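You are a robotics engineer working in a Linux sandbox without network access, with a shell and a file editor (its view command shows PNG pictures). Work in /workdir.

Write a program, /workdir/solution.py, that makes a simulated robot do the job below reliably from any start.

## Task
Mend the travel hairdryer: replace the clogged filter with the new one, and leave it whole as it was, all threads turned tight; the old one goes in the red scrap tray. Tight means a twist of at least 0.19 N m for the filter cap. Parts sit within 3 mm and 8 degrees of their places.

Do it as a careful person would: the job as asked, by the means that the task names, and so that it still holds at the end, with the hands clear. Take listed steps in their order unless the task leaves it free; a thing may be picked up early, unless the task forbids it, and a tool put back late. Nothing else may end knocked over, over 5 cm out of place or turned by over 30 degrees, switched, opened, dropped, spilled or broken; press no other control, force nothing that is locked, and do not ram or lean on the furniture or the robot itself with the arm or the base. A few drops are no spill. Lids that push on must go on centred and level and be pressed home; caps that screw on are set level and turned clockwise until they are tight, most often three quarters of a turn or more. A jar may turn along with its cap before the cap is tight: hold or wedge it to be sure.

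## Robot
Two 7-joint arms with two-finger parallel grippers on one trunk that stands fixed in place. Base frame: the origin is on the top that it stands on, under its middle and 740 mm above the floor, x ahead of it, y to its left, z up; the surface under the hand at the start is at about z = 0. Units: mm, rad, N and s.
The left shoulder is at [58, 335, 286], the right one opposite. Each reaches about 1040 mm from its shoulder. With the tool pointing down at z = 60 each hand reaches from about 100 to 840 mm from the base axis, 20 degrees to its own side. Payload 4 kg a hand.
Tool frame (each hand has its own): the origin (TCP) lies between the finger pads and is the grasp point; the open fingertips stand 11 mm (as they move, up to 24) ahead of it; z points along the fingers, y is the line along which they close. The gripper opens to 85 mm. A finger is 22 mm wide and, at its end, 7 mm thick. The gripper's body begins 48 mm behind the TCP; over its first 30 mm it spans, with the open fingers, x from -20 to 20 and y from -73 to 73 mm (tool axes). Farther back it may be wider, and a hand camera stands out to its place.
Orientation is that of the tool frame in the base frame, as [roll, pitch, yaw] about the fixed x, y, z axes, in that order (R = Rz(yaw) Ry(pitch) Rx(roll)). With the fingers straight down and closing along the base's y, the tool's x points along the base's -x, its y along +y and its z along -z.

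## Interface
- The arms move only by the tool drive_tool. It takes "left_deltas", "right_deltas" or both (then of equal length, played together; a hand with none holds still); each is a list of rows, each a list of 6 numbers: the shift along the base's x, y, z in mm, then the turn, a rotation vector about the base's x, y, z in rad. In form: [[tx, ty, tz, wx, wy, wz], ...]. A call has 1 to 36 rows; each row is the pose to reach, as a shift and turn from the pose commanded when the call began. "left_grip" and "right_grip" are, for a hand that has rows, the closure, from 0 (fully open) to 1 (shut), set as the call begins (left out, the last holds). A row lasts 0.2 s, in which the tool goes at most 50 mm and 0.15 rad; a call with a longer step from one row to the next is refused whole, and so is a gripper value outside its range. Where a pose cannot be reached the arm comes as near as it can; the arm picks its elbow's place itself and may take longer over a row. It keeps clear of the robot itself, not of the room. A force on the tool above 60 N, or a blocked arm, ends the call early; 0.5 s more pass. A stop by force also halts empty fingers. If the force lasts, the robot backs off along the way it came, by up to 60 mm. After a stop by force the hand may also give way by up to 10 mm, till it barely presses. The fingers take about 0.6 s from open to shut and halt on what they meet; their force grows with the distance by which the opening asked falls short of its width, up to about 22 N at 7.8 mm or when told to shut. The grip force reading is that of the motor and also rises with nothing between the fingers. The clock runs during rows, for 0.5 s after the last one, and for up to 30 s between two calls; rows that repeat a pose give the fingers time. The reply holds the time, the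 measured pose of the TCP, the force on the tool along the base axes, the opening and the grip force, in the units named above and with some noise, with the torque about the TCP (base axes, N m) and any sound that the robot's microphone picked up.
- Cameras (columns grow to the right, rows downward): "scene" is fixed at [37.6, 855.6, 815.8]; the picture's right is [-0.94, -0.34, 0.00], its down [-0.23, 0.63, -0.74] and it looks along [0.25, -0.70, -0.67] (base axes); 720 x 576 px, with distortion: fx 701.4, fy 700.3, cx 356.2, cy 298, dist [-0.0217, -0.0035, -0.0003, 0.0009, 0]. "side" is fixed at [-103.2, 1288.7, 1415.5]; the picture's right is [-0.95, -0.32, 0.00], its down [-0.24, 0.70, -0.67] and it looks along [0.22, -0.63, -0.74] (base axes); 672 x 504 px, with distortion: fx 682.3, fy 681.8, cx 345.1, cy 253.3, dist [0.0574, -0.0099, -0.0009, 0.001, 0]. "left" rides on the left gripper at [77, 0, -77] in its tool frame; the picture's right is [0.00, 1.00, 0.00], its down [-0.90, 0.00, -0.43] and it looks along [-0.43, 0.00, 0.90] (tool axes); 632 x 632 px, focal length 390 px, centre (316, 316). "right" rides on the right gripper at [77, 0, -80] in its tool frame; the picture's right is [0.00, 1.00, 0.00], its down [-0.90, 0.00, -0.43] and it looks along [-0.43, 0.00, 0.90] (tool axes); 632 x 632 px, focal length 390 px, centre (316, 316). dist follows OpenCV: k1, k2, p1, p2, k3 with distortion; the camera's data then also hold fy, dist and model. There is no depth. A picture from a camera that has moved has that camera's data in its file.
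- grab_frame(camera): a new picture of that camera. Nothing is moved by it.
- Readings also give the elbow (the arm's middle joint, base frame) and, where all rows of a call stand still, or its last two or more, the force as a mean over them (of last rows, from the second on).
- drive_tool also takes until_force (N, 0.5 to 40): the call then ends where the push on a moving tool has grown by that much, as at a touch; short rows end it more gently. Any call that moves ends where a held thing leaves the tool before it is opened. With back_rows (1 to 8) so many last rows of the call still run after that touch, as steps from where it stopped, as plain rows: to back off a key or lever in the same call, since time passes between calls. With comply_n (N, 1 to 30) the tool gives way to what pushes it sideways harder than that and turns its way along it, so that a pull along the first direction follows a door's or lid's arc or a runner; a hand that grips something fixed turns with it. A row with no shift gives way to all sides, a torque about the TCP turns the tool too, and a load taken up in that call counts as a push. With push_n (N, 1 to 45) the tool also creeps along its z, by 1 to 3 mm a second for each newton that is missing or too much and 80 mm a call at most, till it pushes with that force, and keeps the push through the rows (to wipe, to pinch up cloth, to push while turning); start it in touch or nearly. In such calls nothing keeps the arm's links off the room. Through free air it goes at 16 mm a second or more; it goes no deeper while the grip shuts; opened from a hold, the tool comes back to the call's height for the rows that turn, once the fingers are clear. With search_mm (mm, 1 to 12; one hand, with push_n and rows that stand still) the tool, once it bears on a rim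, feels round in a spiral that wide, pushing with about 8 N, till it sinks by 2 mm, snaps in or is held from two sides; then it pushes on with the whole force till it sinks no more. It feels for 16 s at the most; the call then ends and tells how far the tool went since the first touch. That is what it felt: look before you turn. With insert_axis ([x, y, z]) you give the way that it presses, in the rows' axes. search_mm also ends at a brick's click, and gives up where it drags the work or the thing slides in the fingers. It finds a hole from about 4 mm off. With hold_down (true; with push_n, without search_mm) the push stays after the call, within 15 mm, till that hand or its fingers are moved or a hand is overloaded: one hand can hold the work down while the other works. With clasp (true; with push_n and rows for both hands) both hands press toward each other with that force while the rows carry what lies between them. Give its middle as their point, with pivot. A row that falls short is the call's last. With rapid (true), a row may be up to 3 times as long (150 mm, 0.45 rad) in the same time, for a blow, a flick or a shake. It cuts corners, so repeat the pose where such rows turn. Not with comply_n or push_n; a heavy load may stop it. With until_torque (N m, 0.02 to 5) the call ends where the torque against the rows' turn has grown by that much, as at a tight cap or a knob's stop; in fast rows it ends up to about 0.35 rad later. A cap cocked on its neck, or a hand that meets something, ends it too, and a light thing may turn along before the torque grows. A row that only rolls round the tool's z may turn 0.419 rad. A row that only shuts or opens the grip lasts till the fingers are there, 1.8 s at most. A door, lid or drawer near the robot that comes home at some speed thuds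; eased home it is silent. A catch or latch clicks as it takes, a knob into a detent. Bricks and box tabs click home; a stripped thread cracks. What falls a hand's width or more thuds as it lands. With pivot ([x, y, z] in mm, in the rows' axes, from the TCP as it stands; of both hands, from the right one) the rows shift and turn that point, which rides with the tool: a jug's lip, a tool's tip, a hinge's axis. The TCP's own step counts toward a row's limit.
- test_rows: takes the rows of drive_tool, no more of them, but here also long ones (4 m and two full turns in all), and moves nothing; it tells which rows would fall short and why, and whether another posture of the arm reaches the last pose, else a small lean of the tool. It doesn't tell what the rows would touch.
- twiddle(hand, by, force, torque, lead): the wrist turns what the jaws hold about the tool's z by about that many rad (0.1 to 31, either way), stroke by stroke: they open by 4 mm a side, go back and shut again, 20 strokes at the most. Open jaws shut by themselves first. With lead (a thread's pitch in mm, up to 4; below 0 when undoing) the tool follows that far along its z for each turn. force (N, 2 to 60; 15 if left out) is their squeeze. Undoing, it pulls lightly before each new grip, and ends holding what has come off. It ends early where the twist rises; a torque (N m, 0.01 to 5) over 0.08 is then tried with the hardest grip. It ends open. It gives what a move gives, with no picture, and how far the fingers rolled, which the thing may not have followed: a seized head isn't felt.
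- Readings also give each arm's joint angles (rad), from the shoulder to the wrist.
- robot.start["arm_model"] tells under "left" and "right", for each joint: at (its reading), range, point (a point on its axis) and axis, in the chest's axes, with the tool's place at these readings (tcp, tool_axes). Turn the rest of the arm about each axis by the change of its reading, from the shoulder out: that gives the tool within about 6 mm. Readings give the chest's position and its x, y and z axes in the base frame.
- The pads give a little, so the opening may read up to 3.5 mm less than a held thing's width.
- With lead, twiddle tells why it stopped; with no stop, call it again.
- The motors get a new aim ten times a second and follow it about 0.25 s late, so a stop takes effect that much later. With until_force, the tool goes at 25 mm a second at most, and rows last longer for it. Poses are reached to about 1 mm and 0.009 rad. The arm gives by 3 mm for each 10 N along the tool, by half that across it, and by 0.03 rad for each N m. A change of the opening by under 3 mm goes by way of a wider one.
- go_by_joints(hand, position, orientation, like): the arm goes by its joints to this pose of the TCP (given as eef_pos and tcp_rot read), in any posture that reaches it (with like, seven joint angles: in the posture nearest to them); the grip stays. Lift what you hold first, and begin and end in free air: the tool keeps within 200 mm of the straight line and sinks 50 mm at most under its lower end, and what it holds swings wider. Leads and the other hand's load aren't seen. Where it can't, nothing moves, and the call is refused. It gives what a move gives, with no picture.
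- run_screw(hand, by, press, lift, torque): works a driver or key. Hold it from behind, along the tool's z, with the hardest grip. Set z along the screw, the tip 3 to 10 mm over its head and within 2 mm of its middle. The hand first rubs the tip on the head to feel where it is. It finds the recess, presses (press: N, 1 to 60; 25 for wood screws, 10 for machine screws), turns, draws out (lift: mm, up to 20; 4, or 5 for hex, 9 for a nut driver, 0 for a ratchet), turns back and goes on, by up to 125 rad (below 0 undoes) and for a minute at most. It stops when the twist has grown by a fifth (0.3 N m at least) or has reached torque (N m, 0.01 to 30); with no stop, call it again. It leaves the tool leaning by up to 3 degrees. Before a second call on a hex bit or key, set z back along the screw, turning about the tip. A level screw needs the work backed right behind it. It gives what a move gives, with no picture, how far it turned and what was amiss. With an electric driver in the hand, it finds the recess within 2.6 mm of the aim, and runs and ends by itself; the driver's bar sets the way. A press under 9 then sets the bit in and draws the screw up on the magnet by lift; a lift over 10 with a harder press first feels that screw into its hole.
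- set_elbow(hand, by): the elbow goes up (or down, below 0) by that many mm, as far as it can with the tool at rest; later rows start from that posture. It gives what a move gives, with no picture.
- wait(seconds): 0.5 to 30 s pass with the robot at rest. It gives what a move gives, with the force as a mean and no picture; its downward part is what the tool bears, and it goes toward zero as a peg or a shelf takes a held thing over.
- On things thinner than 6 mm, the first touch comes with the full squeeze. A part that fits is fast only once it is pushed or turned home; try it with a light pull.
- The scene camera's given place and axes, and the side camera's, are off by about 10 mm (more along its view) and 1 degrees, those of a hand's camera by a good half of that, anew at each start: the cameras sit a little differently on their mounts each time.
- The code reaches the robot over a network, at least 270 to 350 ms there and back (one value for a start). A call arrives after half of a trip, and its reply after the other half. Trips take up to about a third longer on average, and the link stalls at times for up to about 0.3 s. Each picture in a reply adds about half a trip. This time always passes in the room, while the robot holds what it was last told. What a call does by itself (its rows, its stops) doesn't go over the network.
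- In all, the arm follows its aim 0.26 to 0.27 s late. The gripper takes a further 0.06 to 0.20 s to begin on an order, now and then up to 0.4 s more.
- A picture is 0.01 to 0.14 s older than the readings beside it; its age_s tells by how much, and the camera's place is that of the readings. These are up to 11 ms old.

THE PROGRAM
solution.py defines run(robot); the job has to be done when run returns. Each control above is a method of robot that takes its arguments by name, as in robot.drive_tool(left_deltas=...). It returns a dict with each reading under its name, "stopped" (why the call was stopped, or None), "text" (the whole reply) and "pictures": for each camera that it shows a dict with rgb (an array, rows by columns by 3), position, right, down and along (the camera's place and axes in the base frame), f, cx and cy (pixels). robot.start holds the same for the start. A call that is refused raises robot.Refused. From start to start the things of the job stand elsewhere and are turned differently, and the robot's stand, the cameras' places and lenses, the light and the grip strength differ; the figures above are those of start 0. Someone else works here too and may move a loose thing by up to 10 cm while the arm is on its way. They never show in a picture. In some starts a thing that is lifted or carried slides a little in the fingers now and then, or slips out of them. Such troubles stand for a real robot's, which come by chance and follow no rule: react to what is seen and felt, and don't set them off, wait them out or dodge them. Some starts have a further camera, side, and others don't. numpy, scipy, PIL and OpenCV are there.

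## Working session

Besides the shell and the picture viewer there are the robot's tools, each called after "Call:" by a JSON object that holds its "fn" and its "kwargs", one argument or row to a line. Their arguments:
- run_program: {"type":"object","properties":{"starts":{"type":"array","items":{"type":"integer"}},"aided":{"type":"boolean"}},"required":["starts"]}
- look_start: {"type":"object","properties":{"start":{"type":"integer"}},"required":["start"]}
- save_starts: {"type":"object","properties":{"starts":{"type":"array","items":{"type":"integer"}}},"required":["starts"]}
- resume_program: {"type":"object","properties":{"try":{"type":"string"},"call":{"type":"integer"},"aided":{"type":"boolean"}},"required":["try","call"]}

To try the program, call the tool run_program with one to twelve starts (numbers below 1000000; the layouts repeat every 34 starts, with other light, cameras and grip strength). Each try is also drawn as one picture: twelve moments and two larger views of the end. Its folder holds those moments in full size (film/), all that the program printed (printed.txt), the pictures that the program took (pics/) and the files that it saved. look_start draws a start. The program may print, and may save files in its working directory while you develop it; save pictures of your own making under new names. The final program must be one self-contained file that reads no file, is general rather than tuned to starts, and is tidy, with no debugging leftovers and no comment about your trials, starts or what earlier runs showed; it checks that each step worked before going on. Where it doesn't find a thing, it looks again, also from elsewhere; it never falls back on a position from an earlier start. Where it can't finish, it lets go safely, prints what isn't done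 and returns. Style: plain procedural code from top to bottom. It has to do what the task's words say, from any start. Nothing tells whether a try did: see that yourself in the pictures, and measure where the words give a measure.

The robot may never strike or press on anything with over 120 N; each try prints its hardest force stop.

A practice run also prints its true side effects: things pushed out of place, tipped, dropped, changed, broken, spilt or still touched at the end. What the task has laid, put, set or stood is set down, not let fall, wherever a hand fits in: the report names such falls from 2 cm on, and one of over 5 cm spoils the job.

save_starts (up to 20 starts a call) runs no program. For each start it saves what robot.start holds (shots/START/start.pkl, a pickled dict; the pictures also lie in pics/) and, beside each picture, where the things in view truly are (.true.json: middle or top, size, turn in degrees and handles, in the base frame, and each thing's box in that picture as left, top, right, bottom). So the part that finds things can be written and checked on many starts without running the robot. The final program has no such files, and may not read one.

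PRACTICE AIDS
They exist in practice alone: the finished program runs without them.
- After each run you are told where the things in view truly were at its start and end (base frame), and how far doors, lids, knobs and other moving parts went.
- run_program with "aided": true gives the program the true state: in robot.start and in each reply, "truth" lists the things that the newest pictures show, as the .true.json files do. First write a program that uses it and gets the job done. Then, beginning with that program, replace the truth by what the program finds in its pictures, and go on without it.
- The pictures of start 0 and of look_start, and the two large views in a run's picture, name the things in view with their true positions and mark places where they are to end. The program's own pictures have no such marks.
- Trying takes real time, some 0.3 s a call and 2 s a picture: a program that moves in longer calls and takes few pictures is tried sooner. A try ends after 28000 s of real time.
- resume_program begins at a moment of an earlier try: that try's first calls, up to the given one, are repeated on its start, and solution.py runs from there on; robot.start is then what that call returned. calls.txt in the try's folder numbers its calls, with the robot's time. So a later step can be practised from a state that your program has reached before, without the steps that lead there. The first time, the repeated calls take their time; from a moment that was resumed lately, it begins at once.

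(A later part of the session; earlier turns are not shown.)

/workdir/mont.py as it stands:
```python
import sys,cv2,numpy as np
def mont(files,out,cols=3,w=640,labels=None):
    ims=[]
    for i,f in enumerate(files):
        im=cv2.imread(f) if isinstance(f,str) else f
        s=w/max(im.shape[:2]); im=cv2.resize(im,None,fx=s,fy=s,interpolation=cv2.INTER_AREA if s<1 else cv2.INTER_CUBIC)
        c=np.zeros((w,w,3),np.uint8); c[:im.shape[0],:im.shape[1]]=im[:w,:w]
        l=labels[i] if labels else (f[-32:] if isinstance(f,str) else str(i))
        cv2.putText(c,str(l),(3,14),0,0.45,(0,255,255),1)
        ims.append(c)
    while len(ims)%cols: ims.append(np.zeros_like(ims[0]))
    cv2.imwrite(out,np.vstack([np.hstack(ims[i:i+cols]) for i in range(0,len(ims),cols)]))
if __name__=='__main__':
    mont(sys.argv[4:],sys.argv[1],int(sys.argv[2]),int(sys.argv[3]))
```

```bash
cd /workdir; grep -n "out of reach\|test:" runs/009_*/printed.txt | sed 's/F\[.*\] w/w/' | cut -c1-520
```

```text
runs/009_start0/printed.txt:15:  35.3 drive right p[175.1, 301.7, 222.6] r[3.14, 0.004, -0.3] w85.1 q[1.468, 0.895, 0.244, 0.737, -0.194, 1.525, -1.604]  ['right hand out of reach, approached as far as the arm can: row 7 (row 7: the arm would meet the other arm; short by 6.0 mm and 0.122 rad)']
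runs/009_start11/printed.txt:15:  36.4 drive right p[169.0, 301.7, 224.6] r[3.14, 0.0, -0.175] w85.1 q[1.492, 0.894, 0.286, 0.738, -0.222, 1.532, -1.475]  ['right hand out of reach, approached as far as the arm can: row 8 (row 8: the arm would meet the other arm; short by 6.0 mm and 0.105 rad)']
runs/009_start11/printed.txt:54: 156.7 drive right p[169.6, 256.7, 224.9] r[-3.141, -0.004, 0.805] w38.6 q[1.346, 0.754, -0.089, 1.007, 0.065, 1.381, -0.618]  ['right hand out of reach, approached as far as the arm can: row 3 (row 3: the arm would meet the other arm; short by 4.0 mm and 0.017 rad)']
runs/009_start11/printed.txt:65: 173.2 drive right p[157.4, 233.2, 219.4] r[-3.141, 0.0, 1.127] w84.8 q[1.318, 0.698, -0.161, 1.138, 0.106, 1.312, -0.342]  ['right hand out of reach, approached as far as the arm can: row 4 (row 4: the arm would meet the other arm; short by 28.0 mm and 0.105 rad)']
runs/009_start11/printed.txt:67: 174.7 drive right p[157.5, 234.0, 219.3] r[-3.142, 0.0, 1.119] w84.8 q[1.319, 0.702, -0.159, 1.133, 0.105, 1.314, -0.349]  ['right hand out of reach, approached as far as the arm can: row 1 (row 1: the arm would meet the other arm; short by 13.0 mm and 0.105 rad)']
runs/009_start11/printed.txt:75:   test: right hand would fall short: row 15, 16, 17, 18, 19, 20 (row 15: joint 6, 7 at its end (1 is at the shoulder); short by 1.0 mm and 1.588 rad; another posture of the arm reaches the last pose)
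runs/009_start11/printed.txt:76:   test: right hand would fall short: row 15, 16, 17, 18, 19, 20, 21 (row 15: joint 6, 7 at its end (1 is at the shoulder); short by 2.0 mm and 1.588 rad; another posture of the arm reaches the last pose)
runs/009_start11/printed.txt:77:   test: right hand would fall short: row 15, 16, 17, 18, 19, 20, 21, 22 (row 15: joint 6, 7 at its end (1 is at the shoulder); short by 1.0 mm and 1.571 rad; another posture of the arm reaches the last pose)
runs/009_start11/printed.txt:78:   test: right hand would fall short: row 15, 16, 17, 18, 19, 20, 21, 22, 23 (row 15: joint 6, 7 at its end (1 is at the shoulder); short by 1.0 mm and 1.571 rad; another posture of the arm reaches the last po
runs/009_start15/printed.txt:90:   test: left hand would fall short: row 16, 17, 18 (row 16: joint 6, 7 at its end (1 is at the shoulder); short by 2.0 mm and 0.611 rad; another posture of the arm reaches the last pose)
runs/009_start15/printed.txt:91:   test: left hand would fall short: row 16, 17, 18 (row 16: joint 6, 7 at its end (1 is at the shoulder); short by 2.0 mm and 0.628 rad; another posture of the arm reaches the last pose)
runs/009_start15/printed.txt:92:   test: left hand would fall short: row 16, 17, 18, 19 (row 16: joint 6, 7 at its end (1 is at the shoulder); short by 2.0 mm and 0.646 rad; another posture of the arm reaches the last pose)
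runs/009_start15/printed.txt:93:   test: left hand would fall short: row 16, 17, 18, 21 (row 16: joint 6, 7 at its end (1 is at the shoulder); short by 1.0 mm and 0.663 rad; another posture of the arm reaches the last pose)
runs/009_start15/printed.txt:94:   test: left hand would fall short: row 16, 17, 18, 19, 20 (row 16: joint 6, 7 at its end (1 is at the shoulder); short by 1.0 mm and 0.681 rad; another posture of the arm reaches the last pose)
runs/009_start15/printed.txt:95:   test: left hand would fall short: row 16, 17, 18, 19 (row 16: joint 6, 7 at its end (1 is at the shoulder); short by 1.0 mm and 0.698 rad; another posture of the arm reaches the last pose)
runs/009_start22/printed.txt:15:  36.0 drive right p[175.3, 303.1, 224.1] r[-3.142, 0.0, -0.286] w85.2 q[1.482, 0.902, 0.291, 0.724, -0.229, 1.538, -1.578]  ['right hand out of reach, approached as far as the arm can: row 7 (row 7: the arm would meet the other arm; short by 6.0 mm and 0.105 rad)']
runs/009_start26/printed.txt:144: 365.0 drive left p[152.2, 549.8, 219.7] r[3.14, -0.004, 2.578] w85.3 q[1.241, -1.349, 0.689, 2.239, 0.773, 2.047, 3.06]  ['left hand out of reach, approached as far as the arm can: row 12 (row 12: joint 6, 7 at its end (1 is at the shoulder); short by 2.0 mm and 0.157 rad)']
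runs/009_start26/printed.txt:146: 366.7 drive left p[152.8, 548.8, 219.7] r[3.14, -0.005, 2.57] w85.3 q[1.246, -1.349, 0.689, 2.239, 0.771, 2.047, 3.061]  ['left hand out of reach, approached as far as the arm can: row 1 (row 1: joint 6, 7 at its end (1 is at the shoulder); short by 1.0 mm and 0.105 rad)']
runs/009_start26/printed.txt:148: 368.4 drive left p[154.3, 547.4, 220.8] r[3.14, -0.003, 2.559] w85.3 q[1.253, -1.346, 0.686, 2.238, 0.768, 2.046, 3.067]  ['left hand out of reach, approached as far as the arm can: row 1 (row 1: joint 6, 7 at its end (1 is at the shoulder); short by 13.0 mm and 0.105 rad)']
runs/009_start3/printed.txt:29:   test: left hand would fall short: row 14, 15, 16, 17, 18, 19, 20, 21 (row 14: joint 7 at its end (1 is at the shoulder); short by 5.0 mm and 3.089 rad; another posture of the arm reaches the last pose)
runs/009_start3/printed.txt:30:   test: left hand would fall short: row 14, 15, 16, 17, 18, 19, 20, 21 (row 14: joint 1, 7 at its end (1 is at the shoulder); short by 3.0 mm and 1.571 rad; another posture of the arm reaches the last pose)
runs/009_start3/printed.txt:31:   test: left hand would fall short: row 13, 14, 15, 16, 17, 18, 19, 20 (row 13: joint 7 at its end (1 is at the shoulder); short by 6.0 mm and 3.176 rad; another posture of the arm reaches the last pose)
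runs/009_start3/printed.txt:32:   test: left hand would fall short: row 13, 14, 15, 16, 17, 18, 19, 20 (row 13: joint 6, 7 at its end (1 is at the shoulder); short by 4.0 mm and 1.553 rad; another posture of the arm reaches the last pose)
runs/009_start3/printed.txt:33:   test: left hand would fall short: row 13, 14, 15, 16, 17, 18, 19, 20, 21, 22 (row 13: joint 1, 7 at its end (1 is at the shoulder); short by 3.0 mm and 1.641 rad; another posture of the arm reaches the last
runs/009_start3/printed.txt:34:   test: left hand would fall short: row 13, 14, 15, 16, 17, 18, 19, 20, 21 (row 13: joint 6, 7 at its end (1 is at the shoulder); short by 5.0 mm and 1.623 rad; another posture of the arm reaches the last pos
runs/009_start3/printed.txt:107:   test: left hand would fall short: row 16, 17, 18, 19, 20 (row 16: joint 6, 7 at its end (1 is at the shoulder); short by 3.0 mm and 0.611 rad; another posture of the arm reaches the last pose)
runs/009_start3/printed.txt:108:   test: left hand would fall short: row 16, 17, 18, 19, 20, 22, 23 (row 16: joint 6, 7 at its end (1 is at the shoulder); short by 5.0 mm and 0.698 rad; another posture of the arm reaches the last pose)
runs/009_start3/printed.txt:166: 399.6 drive left p[153.7, 553.0, 220.2] r[3.138, -0.005, 2.582] w85.6 q[-1.841, 1.351, -2.403, 2.196, 0.834, 2.053, 3.065]  ['left hand out of reach, approached as far as the arm can: row 12 (row 12: joint 6, 7 at its end (1 is at the shoulder); short by 1.0 mm and 0.157 rad)']
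runs/009_start3/printed.txt:168: 401.3 drive left p[153.7, 551.6, 220.0] r[3.138, -0.007, 2.583] w85.6 q[-1.841, 1.347, -2.402, 2.199, 0.831, 2.047, 3.06]  ['left hand out of reach, approached as far as the arm can: row 1 (row 1: joint 6, 7 at its end (1 is at the shoulder); short by 1.0 mm and 0.105 rad)']
runs/009_start3/printed.txt:170: 402.9 drive left p[155.2, 550.3, 221.5] r[3.138, -0.007, 2.566] w85.6 q[-1.833, 1.346, -2.405, 2.197, 0.827, 2.047, 3.067]  ['left hand out of reach, approached as far as the arm can: row 1 (row 1: joint 6, 7 at its end (1 is at the shoulder); short by 13.0 mm and 0.105 rad)']
runs/009_start4/printed.txt:15:  37.0 drive right p[171.4, 302.7, 223.3] r[3.14, -0.002, -0.229] w85.4 q[1.484, 0.899, 0.271, 0.731, -0.209, 1.532, -1.532]  ['right hand out of reach, approached as far as the arm can: row 8 (row 8: the arm would meet the other arm; short by 9.0 mm and 0.157 rad)']
runs/009_start4/printed.txt:54:   test: right hand would fall short: row 15, 16, 17, 18, 19, 20, 21, 22, 23, 24, 25, 26 (row 15: the arm would meet the other arm; short by 6.0 mm and 0.122 rad; another posture of the arm reaches the last po
runs/009_start4/printed.txt:56: 162.8 drive right p[165.3, 216.0, 222.2] r[3.14, 0.002, 2.106] w38.6 q[1.175, 0.688, -0.398, 1.197, 0.26, 1.306, 0.548]  ['right hand out of reach, approached as far as the arm can: row 15 (row 15: the arm would meet the other arm; short by 7.0 mm and 0.122 rad)']
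runs/009_start4/printed.txt:58: 164.4 drive right p[165.3, 216.0, 222.1] r[-3.141, 0.002, 2.106] w38.6 q[1.176, 0.688, -0.398, 1.197, 0.258, 1.306, 0.548]  ['right hand out of reach, approached as far as the arm can: row 1 (row 1: the arm would meet the other arm; short by 35.0 mm and 0.0 rad)']
runs/009_start4/printed.txt:60: 165.9 drive right p[165.3, 216.0, 222.0] r[-3.141, 0.002, 2.106] w38.6 q[1.176, 0.688, -0.398, 1.197, 0.258, 1.306, 0.548]  ['right hand out of reach, approached as far as the arm can: row 1 (row 1: the arm would meet the other arm; short by 31.0 mm and 0.0 rad)']
runs/009_start4/printed.txt:61: 167.3 drive right p[165.3, 216.0, 222.0] r[-3.141, 0.002, 2.106] w38.6 q[1.176, 0.688, -0.398, 1.197, 0.258, 1.306, 0.548]  ['right hand out of reach, approached as far as the arm can: row 2 (row 2: the arm would meet the other arm; short by 4.0 mm and 0.0 rad)']
runs/009_start6/printed.txt:29:   test: left hand would fall short: row 13, 14, 15, 16, 17, 18, 19, 20, 21 (row 13: joint 6, 7 at its end (1 is at the shoulder); short by 4.0 mm and 1.606 rad; another posture of the arm reaches the last pos
runs/009_start6/printed.txt:30:   test: left hand would fall short: row 13, 14, 15, 16, 17, 18, 19, 20, 21 (row 13: joint 6, 7 at its end (1 is at the shoulder); short by 5.0 mm and 1.641 rad; another posture of the arm reaches the last pos
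runs/009_start6/printed.txt:107:   test: left hand would fall short: row 14, 15 (row 14: joint 7 at its end (1 is at the shoulder); short by 4.0 mm and 1.082 rad; another posture of the arm reaches the last pose)
runs/009_start6/printed.txt:108:   test: left hand would fall short: row 14, 15, 16, 17 (row 14: joint 7 at its end (1 is at the shoulder); short by 5.0 mm and 1.187 rad; another posture of the arm reaches the last pose)
runs/009_start9/printed.txt:15:  36.2 drive right p[172.5, 301.9, 223.9] r[3.138, 0.0, -0.258] w85.2 q[1.468, 0.897, 0.232, 0.726, -0.182, 1.536, -1.573]  ['right hand out of reach, approached as far as the arm can: row 7 (row 7: the arm would meet the other arm; short by 4.0 mm and 0.087 rad)']
```

```bash
cd /workdir; grep -n "LOST\|MOVED\|in hand\|STOP\|heard\|leaves\|left the" runs/009_*/printed.txt | sed 's/p\[.*q\[[^]]*\]//' | cut -c1-220
```

```text
runs/009_start0/printed.txt:79:STOP no pose for [100. 132.  32.]
runs/009_start11/printed.txt:74:MOVED
runs/009_start11/printed.txt:94:in hand [-1.1  0.2 21. ] 0
runs/009_start11/printed.txt:129:in hand [ 0.3 -0.2 10.4] 0
runs/009_start15/printed.txt:110:in hand [ 0.1  0.3 21.1] 0
runs/009_start15/printed.txt:137:in hand [-0.6  0.3  9.1] 0
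runs/009_start2/printed.txt:81:in hand [-1.2 -0.8 20.1] 0
runs/009_start2/printed.txt:108:in hand [-0.3 -0.  10. ] 0
runs/009_start20/printed.txt:78:in hand [ 0.8  0.1 21.6] 1
runs/009_start20/printed.txt:105:in hand [-0.5  0.1  9.8] 0
runs/009_start22/printed.txt:86:in hand [ 0.2  1.1 21.2] 0
runs/009_start22/printed.txt:125:in hand [ 1.1  0.1 13.4] 0
runs/009_start23/printed.txt:81:in hand [ 0.3  0.7 22.1] 0
runs/009_start23/printed.txt:108:in hand [-0.2  0.6 10. ] 0
runs/009_start26/printed.txt:106:in hand [-0.9  0.  20.7] 0
runs/009_start26/printed.txt:136:in hand [-0.9  0.6 10.5] 0
runs/009_start3/printed.txt:87: 205.8 drive left  stopped in row 14 (left hand): the held thing left the tool; the commanded pose is now the measured one ['heard: thud']
runs/009_start3/printed.txt:88:LOST new filter stopped in row 14 (left hand): the held thing left the tool; the commanded pose is now the measured one
runs/009_start3/printed.txt:130:in hand [ 0.7 -0.1 21.4] 0
runs/009_start3/printed.txt:156:in hand [ 0.3 -0.  10.7] 1
runs/009_start4/printed.txt:62: 169.2 drive right   ['heard: thud']
runs/009_start4/printed.txt:84:in hand [ 0.4 -0.3 20.7] 0
runs/009_start4/printed.txt:112:in hand [ 0.5 -0.4 10.8] 0
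runs/009_start6/printed.txt:79:in hand [ 0.6 -0.2 20.5] 0
runs/009_start6/printed.txt:121:in hand [ 0.3  0.5 10. ] 1
runs/009_start9/printed.txt:78:STOP no pose for [110. 132.  32.]
```

```bash
cd /workdir; sed -n 72,110p runs/009_start3/printed.txt | cut -c1-260; echo ------; sed -n 52,80p runs/009_start11/printed.txt | cut -c1-240; echo -----; sed -n 108,130p runs/009_start22/printed.txt | cut -c1-240
```

```text
 183.5 drive left p[154.0, 554.0, 199.0] r[-3.138, 0.0, 1.171] F[-0.2, 0.1, -0.6] w85.5 q[-1.482, 0.007, -0.307, 2.246, 0.007, 0.89, 0.0]  
   snap 24 well [('new filter', [39.0, 584.0, 11.0], 0), ('clogged filter', [203.0, 397.0, 15.0], 0), ('filter cap', [320.0, 453.0, 16.0], 0)] [207.0, 390.0, 4.0]
   pose left [140.  -0.] room 41 cost -1
 188.0 drive left p[37.8, 586.5, 220.1] r[3.14, 0.003, 2.435] F[0.3, 0.1, -0.1] w85.5 q[-1.684, -0.003, -0.019, 2.173, -0.003, 0.974, -0.768]  
   snap 25 far_new [('new filter', [39.0, 584.0, 11.0], 0), ('clogged filter', [203.0, 397.0, 15.0], 0), ('filter cap', [320.0, 453.0, 16.0], 0)] [207.0, 390.0, 4.0]
 190.2 drive left p[41.8, 584.9, 76.6] r[-3.14, 0.004, 2.431] F[-0.3, -0.2, 0.1] w56.4 q[-1.721, 0.358, -0.089, 2.426, 0.084, 0.363, -0.873]  
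   snap 26 near_new [('new filter', [39.0, 584.0, 11.0], 0), ('clogged filter', [203.0, 397.0, 15.0], 0), ('filter cap', [320.0, 453.0, 16.0], 0)] [207.0, 390.0, 4.0]
 191.9 drive left p[42.7, 584.5, 55.1] r[3.141, 0.002, 2.433] F[-0.4, 0.1, -0.5] w56.4 q[-1.695, 0.431, -0.063, 2.452, 0.096, 0.262, -0.887]  
 193.2 drive left p[38.3, 584.9, 56.7] r[3.141, 0.002, 2.433] F[0.3, 0.7, 0.4] w56.4 q[-1.714, 0.426, -0.066, 2.449, 0.098, 0.269, -0.873]  
 194.4 drive left p[37.7, 583.8, 56.9] r[3.141, 0.002, 2.433] F[-0.6, -0.2, 0.2] w56.4 q[-1.716, 0.424, -0.066, 2.452, 0.098, 0.267, -0.869]  
 195.8 drive left p[39.4, 584.0, 57.7] r[3.141, 0.0, 2.433] F[-0.2, -0.6, -0.2] w56.4 q[-1.709, 0.421, -0.065, 2.45, 0.096, 0.271, -0.874]  
 198.0 drive left p[37.0, 583.8, 32.6] r[3.141, 0.002, 2.433] F[-0.2, -0.1, 0.3] w56.4 q[-1.696, 0.513, -0.037, 2.473, 0.105, 0.159, -0.873]  
 200.1 drive left p[37.0, 583.8, 32.8] r[3.141, 0.002, 2.433] F[1.0, 0.6, 0.5] w38.1 q[-1.695, 0.511, -0.037, 2.473, 0.105, 0.159, -0.873]  
   snap 27 grip_new [('new filter', [38.0, 583.0, 11.0], 0), ('clogged filter', [203.0, 397.0, 15.0], 0), ('filter cap', [320.0, 453.0, 16.0], 0)] [207.0, 390.0, 4.0]
 202.2 drive left p[37.0, 584.6, 58.4] r[3.141, 0.002, 2.433] F[0.0, -0.4, 1.2] w38.1 q[-1.716, 0.419, -0.063, 2.447, 0.089, 0.278, -0.859]  
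 205.8 drive left p[108.2, 547.9, 225.0] r[-3.14, -0.007, 1.623] F[-0.7, 0.2, -0.7] w0.1 q[-1.588, -0.099, -0.211, 2.239, -0.021, 0.995, -0.232] stopped in row 14 (left hand): the held thing left the tool; the commanded pose is now the measured one ['heard: th
LOST new filter stopped in row 14 (left hand): the held thing left the tool; the commanded pose is now the measured one
   snap 28 lost [('new filter', [78.0, 571.0, 11.0], 0), ('clogged filter', [203.0, 397.0, 15.0], 0), ('filter cap', [320.0, 453.0, 16.0], 0)] [207.0, 390.0, 4.0]
   snap 29 lost [('new filter', [78.0, 571.0, 11.0], 0), ('clogged filter', [203.0, 397.0, 15.0], 0), ('filter cap', [320.0, 453.0, 16.0], 0)] [207.0, 390.0, 4.0]
 211.6 drive left p[107.3, 546.4, 251.4] r[-3.14, -0.012, 1.63] F[-0.4, 0.7, 0.5] w85.2 q[-1.585, -0.147, -0.195, 2.18, -0.028, 1.096, -0.225]  
   snap 30 lost [('new filter', [78.0, 571.0, 11.0], 0), ('clogged filter', [203.0, 397.0, 15.0], 0), ('filter cap', [320.0, 453.0, 16.0], 0)] [207.0, 390.0, 4.0]
 214.7 drive left p[107.4, 547.9, 250.9] r[-3.138, -0.002, 0.627] F[-0.1, -0.2, -1.0] w85.2 q[-1.428, -0.138, -0.058, 2.178, -0.007, 1.098, 0.749]  
   snap 31 lost [('new filter', [78.0, 571.0, 11.0], 0), ('clogged filter', [203.0, 397.0, 15.0], 0), ('filter cap', [320.0, 453.0, 16.0], 0)] [207.0, 390.0, 4.0]
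   pose left [161.  16.] room 17 cost 31
 220.5 drive left p[77.9, 571.5, 220.1] r[-3.136, 0.279, 2.812] F[0.3, 0.6, -0.1] w85.2 q[-1.611, 0.058, 0.201, 2.157, -0.272, 1.101, -0.853]  
   snap 32 far_new [('new filter', [78.0, 571.0, 11.0], 0), ('clogged filter', [203.0, 397.0, 15.0], 0), ('filter cap', [320.0, 453.0, 16.0], 0)] [207.0, 390.0, 4.0]
 222.8 drive left p[78.3, 570.8, 76.6] r[-3.133, 0.281, 2.809] F[0.2, -0.6, -1.0] w56.5 q[-1.679, 0.421, 0.154, 2.381, -0.548, 0.581, -0.487]  
   snap 33 near_new [('new filter', [78.0, 571.0, 11.0], 0), ('clogged filter', [203.0, 397.0, 15.0], 0), ('filter cap', [320.0, 453.0, 16.0], 0)] [207.0, 390.0, 4.0]
 224.5 drive left p[76.8, 571.6, 56.6] r[-3.136, 0.28, 2.809] F[-0.1, 0.1, -0.8] w56.5 q[-1.717, 0.485, 0.115, 2.396, -0.609, 0.506, -0.414]  
 225.8 drive left p[78.5, 571.6, 57.0] r[-3.136, 0.278, 2.809] F[-0.4, 0.0, 0.0] w56.5 q[-1.712, 0.483, 0.112, 2.398, -0.613, 0.503, -0.415]  
 228.1 drive left p[79.4, 571.0, 32.7] r[-3.136, 0.28, 2.809] F[0.4, 0.3, -0.3] w56.5 q[-1.787, 0.567, 0.01, 2.412, -0.661, 0.394, -0.368]  
 230.2 drive left p[79.4, 571.0, 32.8] r[-3.136, 0.28, 2.809] F[-0.5, -0.2, 0.6] w38.1 q[-1.787, 0.567, 0.01, 2.412, -0.661, 0.394, -0.368]  
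   snap 34 grip_new [('new filter', [78.0, 571.0, 11.0], 0), ('clogged filter', [203.0, 397.0, 15.0], 0), ('filter cap', [320.0, 453.0, 16.0], 0)] [207.0, 390.0, 4.0]
 232.3 drive left p[78.3, 571.3, 58.7] r[-3.14, 0.278, 2.81] F[-0.3, 0.3, -0.4] w38.1 q[-1.737, 0.476, 0.084, 2.4, -0.592, 0.497, -0.442]  
spot [320. 312.]
   test: left hand would fall short: row 16, 17, 18, 19, 20 (row 16: joint 6, 7 at its end (1 is at the shoulder); short by 3.0 mm and 0.611 rad; another posture of the arm reaches the last pose)
   test: left hand would fall short: row 16, 17, 18, 19, 20, 22, 23 (row 16: joint 6, 7 at its end (1 is at the shoulder); short by 5.0 mm and 0.698 rad; another posture of the arm reaches the last pose)
   pose left [-4. 16.] room 45 cost 29
 240.3 drive left p[319.9, 311.7, 221.9] r[3.14, 0.277, -0.066] F[0.3, -0.5, -0.5] w38.1 q[-0.517, 0.283, -0.719, 1.948, 0.152, 1.258, -0.208]  
------
   snap 18 held_old [('new filter', [271.0, 221.0, 11.0], 0), ('clogged filter', [204.0, 302.0, 210.0], 1), ('filter cap', [260.0, 123.0, 16.0], 0)] [121.0, 165.0, 4.0]
   pose right [83. -0.] room 18 cost 3
 156.7 drive right p[169.6, 256.7, 224.9] r[-3.141, -0.004, 0.805] F[-0.2, 0.7, -0.3] w38.6 q[1.346, 0.754, -0.089, 1.007, 0.065, 1.381, -0.618]  ['right hand out of reach, approached as far as the arm can: row 3 (row 3: the arm would meet 
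   snap 19 tray [('new filter', [271.0, 221.0, 11.0], 0), ('clogged filter', [170.0, 257.0, 204.0], 1), ('filter cap', [260.0, 123.0, 16.0], 0)] [121.0, 165.0, 4.0]
 158.9 drive right p[122.2, 165.7, 93.9] r[-3.141, -0.006, 0.803] F[-0.3, 0.5, 0.5] w38.6 q[1.386, 0.684, -0.094, 1.62, 0.084, 0.84, -0.712]  
   snap 20 tray [('new filter', [271.0, 221.0, 11.0], 0), ('clogged filter', [122.0, 166.0, 74.0], 1), ('filter cap', [260.0, 123.0, 16.0], 0)] [121.0, 165.0, 4.0]
 160.4 drive right p[123.0, 165.5, 63.4] r[3.14, -0.002, 0.803] F[-0.8, -0.8, -0.5] w38.6 q[1.4, 0.735, -0.07, 1.641, 0.07, 0.768, -0.7]  
 164.3 drive right p[123.3, 162.4, 35.2] r[3.14, -0.004, 0.803] F[0.3, 0.5, 0.2] w38.6 q[1.401, 0.778, -0.065, 1.669, 0.075, 0.695, -0.702] stopped in row 15 (right hand): the force on the tool changed by as much as was asked; the commanded
 166.1 drive right p[123.3, 162.4, 35.2] r[3.14, -0.004, 0.803] F[0.4, -0.6, -0.4] w51.7 q[1.401, 0.778, -0.065, 1.669, 0.075, 0.695, -0.702]  
 167.5 drive right p[123.0, 162.8, 90.2] r[-3.141, -0.004, 0.803] F[0.3, -0.2, -0.4] w51.7 q[1.395, 0.684, -0.075, 1.632, 0.068, 0.826, -0.696]  
   snap 21 left_clo [('new filter', [271.0, 221.0, 11.0], 0), ('clogged filter', [123.0, 162.0, 15.0], 0), ('filter cap', [260.0, 123.0, 16.0], 0)] [121.0, 165.0, 4.0]
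 170.4 drive right p[118.4, 162.2, 219.6] r[3.14, -0.002, 0.803] F[0.2, 0.4, 0.2] w84.8 q[1.393, 0.517, -0.094, 1.459, 0.054, 1.168, -0.693]  
   snap 22 tray_done [('new filter', [271.0, 221.0, 11.0], 0), ('clogged filter', [123.0, 162.0, 15.0], 0), ('filter cap', [260.0, 123.0, 16.0], 0)] [121.0, 165.0, 4.0]
 173.2 drive right p[157.4, 233.2, 219.4] r[-3.141, 0.0, 1.127] F[0.3, -0.2, -0.5] w84.8 q[1.318, 0.698, -0.161, 1.138, 0.106, 1.312, -0.342]  ['right hand out of reach, approached as far as the arm can: row 4 (row 4: the arm would meet the
   snap 23 well [('new filter', [271.0, 221.0, 11.0], 0), ('clogged filter', [123.0, 162.0, 15.0], 0), ('filter cap', [260.0, 123.0, 16.0], 0)] [121.0, 165.0, 4.0]
 174.7 drive right p[157.5, 234.0, 219.3] r[-3.142, 0.0, 1.119] F[0.6, 0.2, 0.1] w84.8 q[1.319, 0.702, -0.159, 1.133, 0.105, 1.314, -0.349]  ['right hand out of reach, approached as far as the arm can: row 1 (row 1: the arm would meet the o
   snap 24 well [('new filter', [271.0, 221.0, 11.0], 0), ('clogged filter', [123.0, 162.0, 15.0], 0), ('filter cap', [260.0, 123.0, 16.0], 0)] [121.0, 165.0, 4.0]
   pose right [-66.  -0.] room 9 cost 27
 180.4 drive right p[271.0, 222.4, 221.3] r[-3.14, 0.005, -1.15] F[-0.7, -0.6, 0.5] w84.8 q[1.367, 0.745, 0.356, 1.058, -0.248, 1.372, -2.201]  
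   snap 25 far_new [('new filter', [271.0, 221.0, 11.0], 0), ('clogged filter', [123.0, 162.0, 15.0], 0), ('filter cap', [260.0, 123.0, 16.0], 0)] [121.0, 165.0, 4.0]
 182.6 drive right p[271.4, 224.0, 78.9] r[3.141, 0.005, -1.15] F[0.2, 0.1, 0.0] w55.8 q[1.363, 0.89, 0.319, 1.253, -0.291, 1.037, -2.159]  
   snap 26 near_new [('new filter', [329.0, 184.0, 11.0], 0), ('clogged filter', [123.0, 162.0, 15.0], 0), ('filter cap', [260.0, 123.0, 16.0], 0)] [121.0, 165.0, 4.0]
MOVED
   test: right hand would fall short: row 15, 16, 17, 18, 19, 20 (row 15: joint 6, 7 at its end (1 is at the shoulder); short by 1.0 mm and 1.588 rad; another posture of the arm reaches the last pose)
   test: right hand would fall short: row 15, 16, 17, 18, 19, 20, 21 (row 15: joint 6, 7 at its end (1 is at the shoulder); short by 2.0 mm and 1.588 rad; another posture of the arm reaches the last pose)
   test: right hand would fall short: row 15, 16, 17, 18, 19, 20, 21, 22 (row 15: joint 6, 7 at its end (1 is at the shoulder); short by 1.0 mm and 1.571 rad; another posture of the arm reaches the last pose)
   test: right hand would fall short: row 15, 16, 17, 18, 19, 20, 21, 22, 23 (row 15: joint 6, 7 at its end (1 is at the shoulder); short by 1.0 mm and 1.571 rad; another posture of the arm reaches the last po
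   pose right [47. -0.] room 21 cost 3
 189.7 drive right p[328.0, 186.0, 220.9] r[-3.14, 0.003, 0.829] F[0.1, -1.4, 0.9] w84.8 q[1.051, 0.721, -0.079, 1.084, 0.051, 1.342, -0.293]  
-----
 234.3 drive right p[203.9, 301.7, 205.3] r[3.14, 0.0, 1.448] F[0.6, -0.1, 0.2] w85.2 q[1.267, 0.934, -0.246, 0.728, 0.199, 1.497, 0.019]  
   snap 33 seated [('new filter', [204.0, 303.0, 149.0], 0), ('clogged filter', [196.0, 177.0, 15.0], 0), ('filter cap', [340.0, 183.0, 16.0], 0)] [196.0, 178.0, 4.0]
 237.8 drive right p[203.3, 300.7, 204.3] r[-3.14, 0.0, 0.445] F[0.3, 0.0, 0.5] w85.2 q[1.323, 0.916, -0.066, 0.747, 0.051, 1.478, -0.922]  
   snap 34 seated [('new filter', [204.0, 303.0, 149.0], 0), ('clogged filter', [196.0, 177.0, 15.0], 0), ('filter cap', [340.0, 183.0, 16.0], 0)] [196.0, 178.0, 4.0]
   pose right [151.  -0.] room 23 cost 1
 243.7 drive right p[338.9, 183.7, 219.7] r[3.137, 0.0, 2.643] F[0.1, 0.4, 1.0] w85.2 q[0.827, 0.78, -0.541, 1.073, 0.38, 1.374, 1.335]  
   snap 35 far_fil [('new filter', [204.0, 303.0, 149.0], 0), ('clogged filter', [196.0, 177.0, 15.0], 0), ('filter cap', [340.0, 183.0, 16.0], 0)] [196.0, 178.0, 4.0]
 246.0 drive right p[335.7, 182.9, 68.7] r[-3.135, 0.002, 2.641] F[0.2, 0.1, 0.3] w75.3 q[0.836, 0.941, -0.485, 1.274, 0.452, 1.04, 1.26]  
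   snap 36 near_fil [('new filter', [204.0, 303.0, 149.0], 0), ('clogged filter', [196.0, 177.0, 15.0], 0), ('filter cap', [340.0, 183.0, 16.0], 0)] [196.0, 178.0, 4.0]
 247.7 drive right p[337.2, 181.5, 48.9] r[-3.138, 0.0, 2.641] F[-0.2, 0.0, 0.1] w75.3 q[0.834, 0.963, -0.475, 1.295, 0.464, 0.993, 1.251]  
 249.1 drive right p[339.9, 183.4, 50.6] r[-3.138, 0.0, 2.641] F[-0.2, 0.6, -0.4] w75.3 q[0.834, 0.967, -0.476, 1.279, 0.464, 1.005, 1.26]  
 251.3 drive right p[341.7, 183.6, 27.8] r[-3.138, 0.0, 2.641] F[-0.3, 0.2, 0.9] w75.3 q[0.838, 1.002, -0.464, 1.288, 0.476, 0.963, 1.253]  
 253.4 drive right p[341.7, 183.4, 27.8] r[-3.138, 0.0, 2.641] F[0.7, -0.2, 0.8] w56.9 q[0.836, 1.002, -0.464, 1.288, 0.476, 0.963, 1.253]  
   snap 37 grip_fil [('new filter', [204.0, 303.0, 149.0], 0), ('clogged filter', [196.0, 177.0, 15.0], 0), ('filter cap', [341.0, 184.0, 16.0], 0)] [196.0, 178.0, 4.0]
 255.5 drive right p[341.2, 183.1, 53.0] r[-3.138, 0.0, 2.641] F[-0.4, 0.2, 0.1] w56.9 q[0.831, 0.965, -0.478, 1.278, 0.463, 1.011, 1.262]  
 261.1 drive right p[174.0, 287.6, 229.4] r[-3.141, 0.0, 0.447] F[0.3, 0.2, 0.4] w56.9 q[1.367, 0.846, -0.054, 0.808, 0.042, 1.487, -0.96]  
   snap 38 aim_fil [('new filter', [204.0, 303.0, 149.0], 0), ('clogged filter', [196.0, 177.0, 15.0], 0), ('filter cap', [175.0, 288.0, 216.0], 0)] [196.0, 178.0, 4.0]
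in hand [ 1.1  0.1 13.4] 0
 262.9 drive right p[203.2, 303.5, 212.1] r[-3.141, -0.002, 0.448] F[-0.2, -0.7, 0.0] w56.9 q[1.332, 0.925, -0.051, 0.703, 0.042, 1.515, -0.916]  
 264.2 drive right p[204.2, 302.8, 188.2] r[-3.141, -0.002, 0.448] F[0.7, 0.3, -0.2] w56.9 q[1.326, 0.932, -0.052, 0.766, 0.042, 1.443, -0.916]  
 268.9 drive right p[202.9, 302.6, 167.0] r[-3.141, 0.0, 0.448] F[-0.8, -1.5, 0.3] w56.9 q[1.328, 0.941, -0.052, 0.815, 0.044, 1.386, -0.918] stopped in row 19 (right hand): the force on the tool changed by as much as was asked; the command
   snap 39 in_fil [('new filter', [204.0, 304.0, 149.0], 0), ('clogged filter', [196.0, 177.0, 15.0], 0), ('filter cap', [204.0, 303.0, 155.0], 0)] [196.0, 178.0, 4.0]
 324.5 twiddle right p[204.5, 304.0, 163.5] r[3.133, 0.0, 1.333] F[-0.5, -0.5, 0.0] w70.7 q[1.276, 0.958, -0.209, 0.806, 0.182, 1.391, -0.098] the twist at the wrist rose to the torque asked for ['fingers rolled: 9.495', 'strokes: 6']
```

```bash
cd /workdir; cat gp.py; d=runs/009_start2; python3 gp.py my/a1.png 4 400 $d/g001* $d/g002* $d/g003* $d/g004* $d/g006* $d/g007* $d/g008* $d/g010* $d/g012* $d/g013* $d/g015* $d/g018*
```

```text
import sys,pickle,cv2,numpy as np
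from mont import mont
def load(f): return pickle.load(open(f,'rb'))
def gam(im,g=0.6): return (255*(im[...,::-1]/255.)**g).astype(np.uint8)
if __name__=='__main__':
    fs=sys.argv[4:]
    mont([gam(load(f)[0]['rgb']) for f in fs],sys.argv[1],int(sys.argv[2]),int(sys.argv[3]),labels=[f.replace('runs/','') for f in fs])
```

View /workdir/my/a1.png

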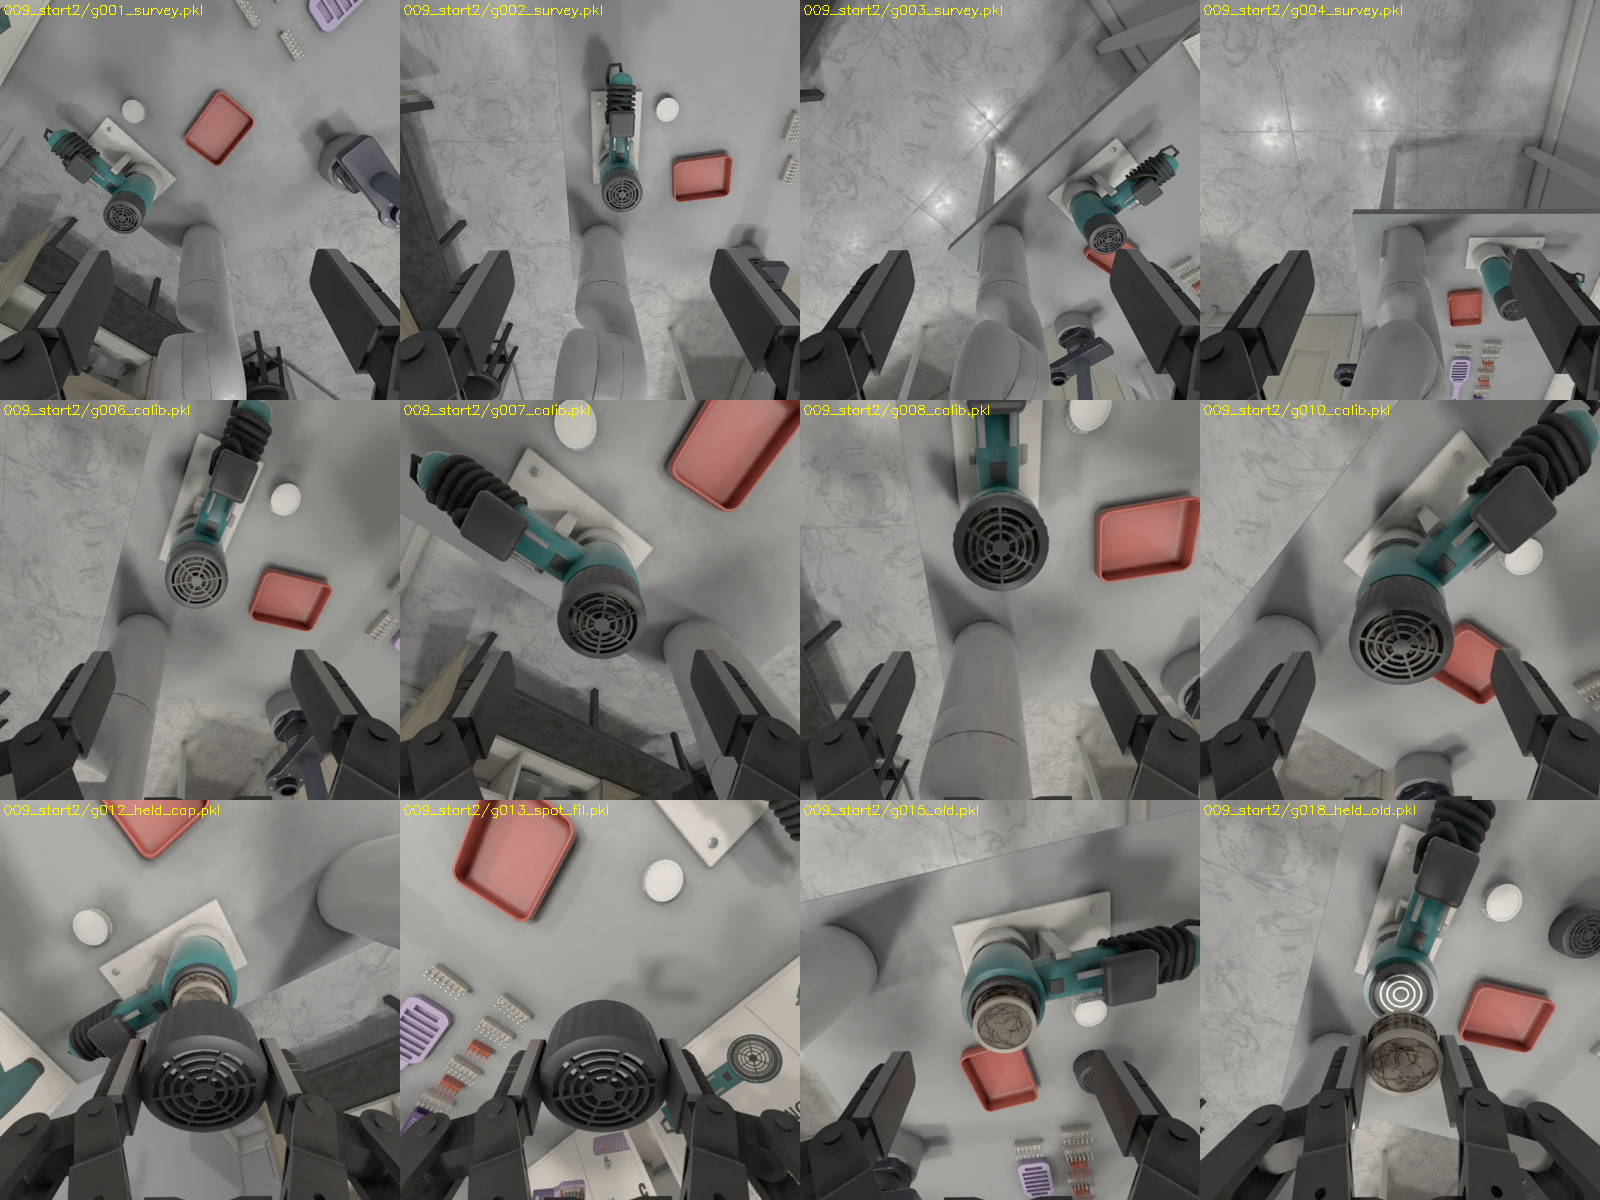

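```bash
cd /workdir; d=runs/009_start6; ls $d | grep pkl | tr '\n' ' '; python3 gp.py my/a2.png 4 400 $d/g019* $d/g020* $d/g021* $d/g024* $d/g025* $d/g026* $d/g028* $d/g029* $d/g032* $d/g034* $d/*aim_fil* $d/*in_fil*
```

```text
g001_survey.pkl g002_survey.pkl g003_survey.pkl g004_survey.pkl g005_scene.pkl g006_calib.pkl g007_calib.pkl g008_calib.pkl g009_calib.pkl g010_calib.pkl g011_off.pkl g012_held_cap.pkl g013_spot_fil.pkl g014_left_fil.pkl g015_old.pkl g016_old.pkl g017_grip_old.pkl g018_held_old.pkl g019_tray.pkl g020_tray.pkl g021_left_clo.pkl g022_tray_done.pkl g023_well.pkl g024_well.pkl g025_far_new.pkl g026_near_new.pkl g027_grip_new.pkl g028_aim_new.pkl g029_in_new.pkl g030_in_new.pkl g031_in_new.pkl g032_left_new.pkl g033_seated.pkl g034_seated.pkl g035_far_fil.pkl g036_near_fil.pkl g037_grip_fil.pkl g038_aim_fil.pkl g039_in_fil.pkl g040_closed.pkl g041_closed.pkl 
```

View /workdir/my/a2.png

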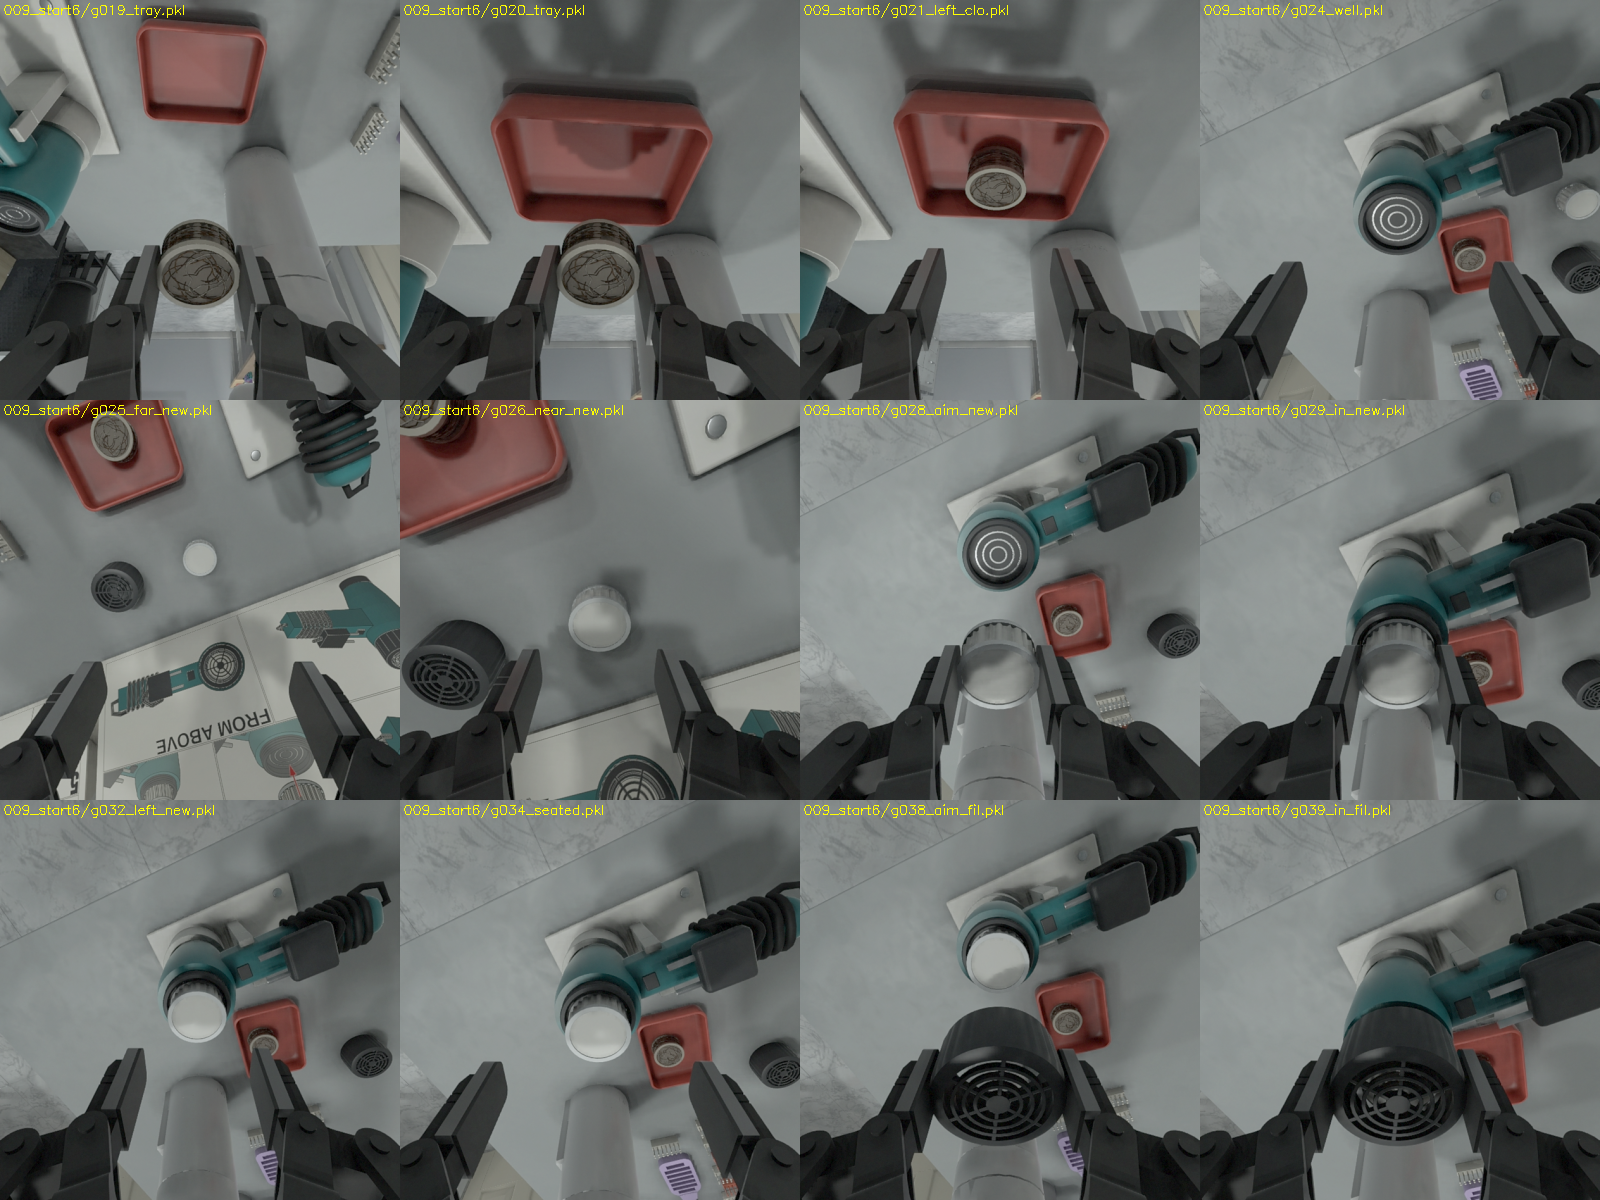

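```bash
cd /workdir; cat mont.py; cat > vis0.py <<'EOF'
import pickle, glob, cv2, numpy as np
from scipy.spatial.transform import Rotation
def load(f): return pickle.load(open(f,'rb'))
def camera(pic, fix=np.zeros(6)):
    R = np.column_stack([pic["right"], pic["down"], pic["along"]]).astype(float)
    return np.array(pic["position"], float) + R @ fix[:3], R @ Rotation.from_rotvec(fix[3:]).as_matrix()
def project(pic, pts, fix=np.zeros(6)):
    p, R = camera(pic, fix)
    q = (pts - p) @ R
    return q[..., :2] / np.maximum(q[..., 2:], 1e-3) * pic["f"] + [pic["cx"], pic["cy"]]
def flatten(pic, c, half, res, fix=np.zeros(6)):
    s = np.arange(-half, half + res / 2, res)
    X, Y = np.meshgrid(s, s)
    uv = project(pic, np.dstack([X, Y, 0 * X]) + c, fix).astype(np.float32)
    return cv2.remap(pic["rgb"], uv[..., 0], uv[..., 1], cv2.INTER_CUBIC)
EOF
python3 - <<'EOF'
from vis0 import *
from mont import mont
pic,info=load('runs/009_start2/g010_calib.pkl')
print({k:v for k,v in pic.items() if k!='rgb'}); print(info['truth']['filter cap'], info['truth']['scrap tray'])
ims=[];lab=[]
for run in ('009_start2','009_start6'):
  for tag,name,dz in (('g010_calib','filter cap',15.5),('g008_calib','filter cap',15.5),('g016_old','clogged filter',11),('g024_well',None,0),('g026_near_new','new filter',11),('*aim_new','new filter',11),('*near_fil','filter cap',15.5),('*aim_fil','filter cap',15.5)):
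    f=glob.glob(f'runs/{run}/{tag}.pkl')[0]
    pic,info=load(f)
    if name: c=np.array(info['truth'][name]['centre'])+[0,0,dz]
    else: c=np.r_[load(f'runs/{run}/g016_old.pkl')[1]['truth']['clogged filter']['centre'][:2],138]
    im=flatten(pic,c,40,0.2)
    ims.append((255*(im[...,::-1]/255.)**0.6).astype(np.uint8)); lab.append(tag)
mont(ims,'my/a3.png',4,401,labels=lab)
EOF
```

```text
import sys,cv2,numpy as np
def mont(files,out,cols=3,w=640,labels=None):
    ims=[]
    for i,f in enumerate(files):
        im=cv2.imread(f) if isinstance(f,str) else f
        s=w/max(im.shape[:2]); im=cv2.resize(im,None,fx=s,fy=s,interpolation=cv2.INTER_AREA if s<1 else cv2.INTER_CUBIC)
        c=np.zeros((w,w,3),np.uint8); c[:im.shape[0],:im.shape[1]]=im[:w,:w]
        l=labels[i] if labels else (f[-32:] if isinstance(f,str) else str(i))
        cv2.putText(c,str(l),(3,14),0,0.45,(0,255,255),1)
        ims.append(c)
    while len(ims)%cols: ims.append(np.zeros_like(ims[0]))
    cv2.imwrite(out,np.vstack([np.hstack(ims[i:i+cols]) for i in range(0,len(ims),cols)]))
if __name__=='__main__':
    mont(sys.argv[4:],sys.argv[1],int(sys.argv[2]),int(sys.argv[3]))
{'position': array([307.2, 355.5, 269.7]), 'right': array([ 0.7026, -0.7116, -0.0039]), 'down': array([-0.6409, -0.6352,  0.4311]), 'along': array([-0.3091, -0.3004, -0.9023]), 'f': 390.2, 'cx': 316.0, 'cy': 316.0, 'age_s': 0.049}
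{'name': 'filter cap', 'centre': [253.0, 303.0, 151.0], 'size': [57.0, 57.0, 31.0], 'yaw': 0.0, 'tilt': 0, 'foot_top_z': [135.0, 167.0]} {'name': 'scrap tray', 'top': [218.0, 134.0, 4.0], 'size': [104.0, 79.0], 'yaw': -82.0}
```

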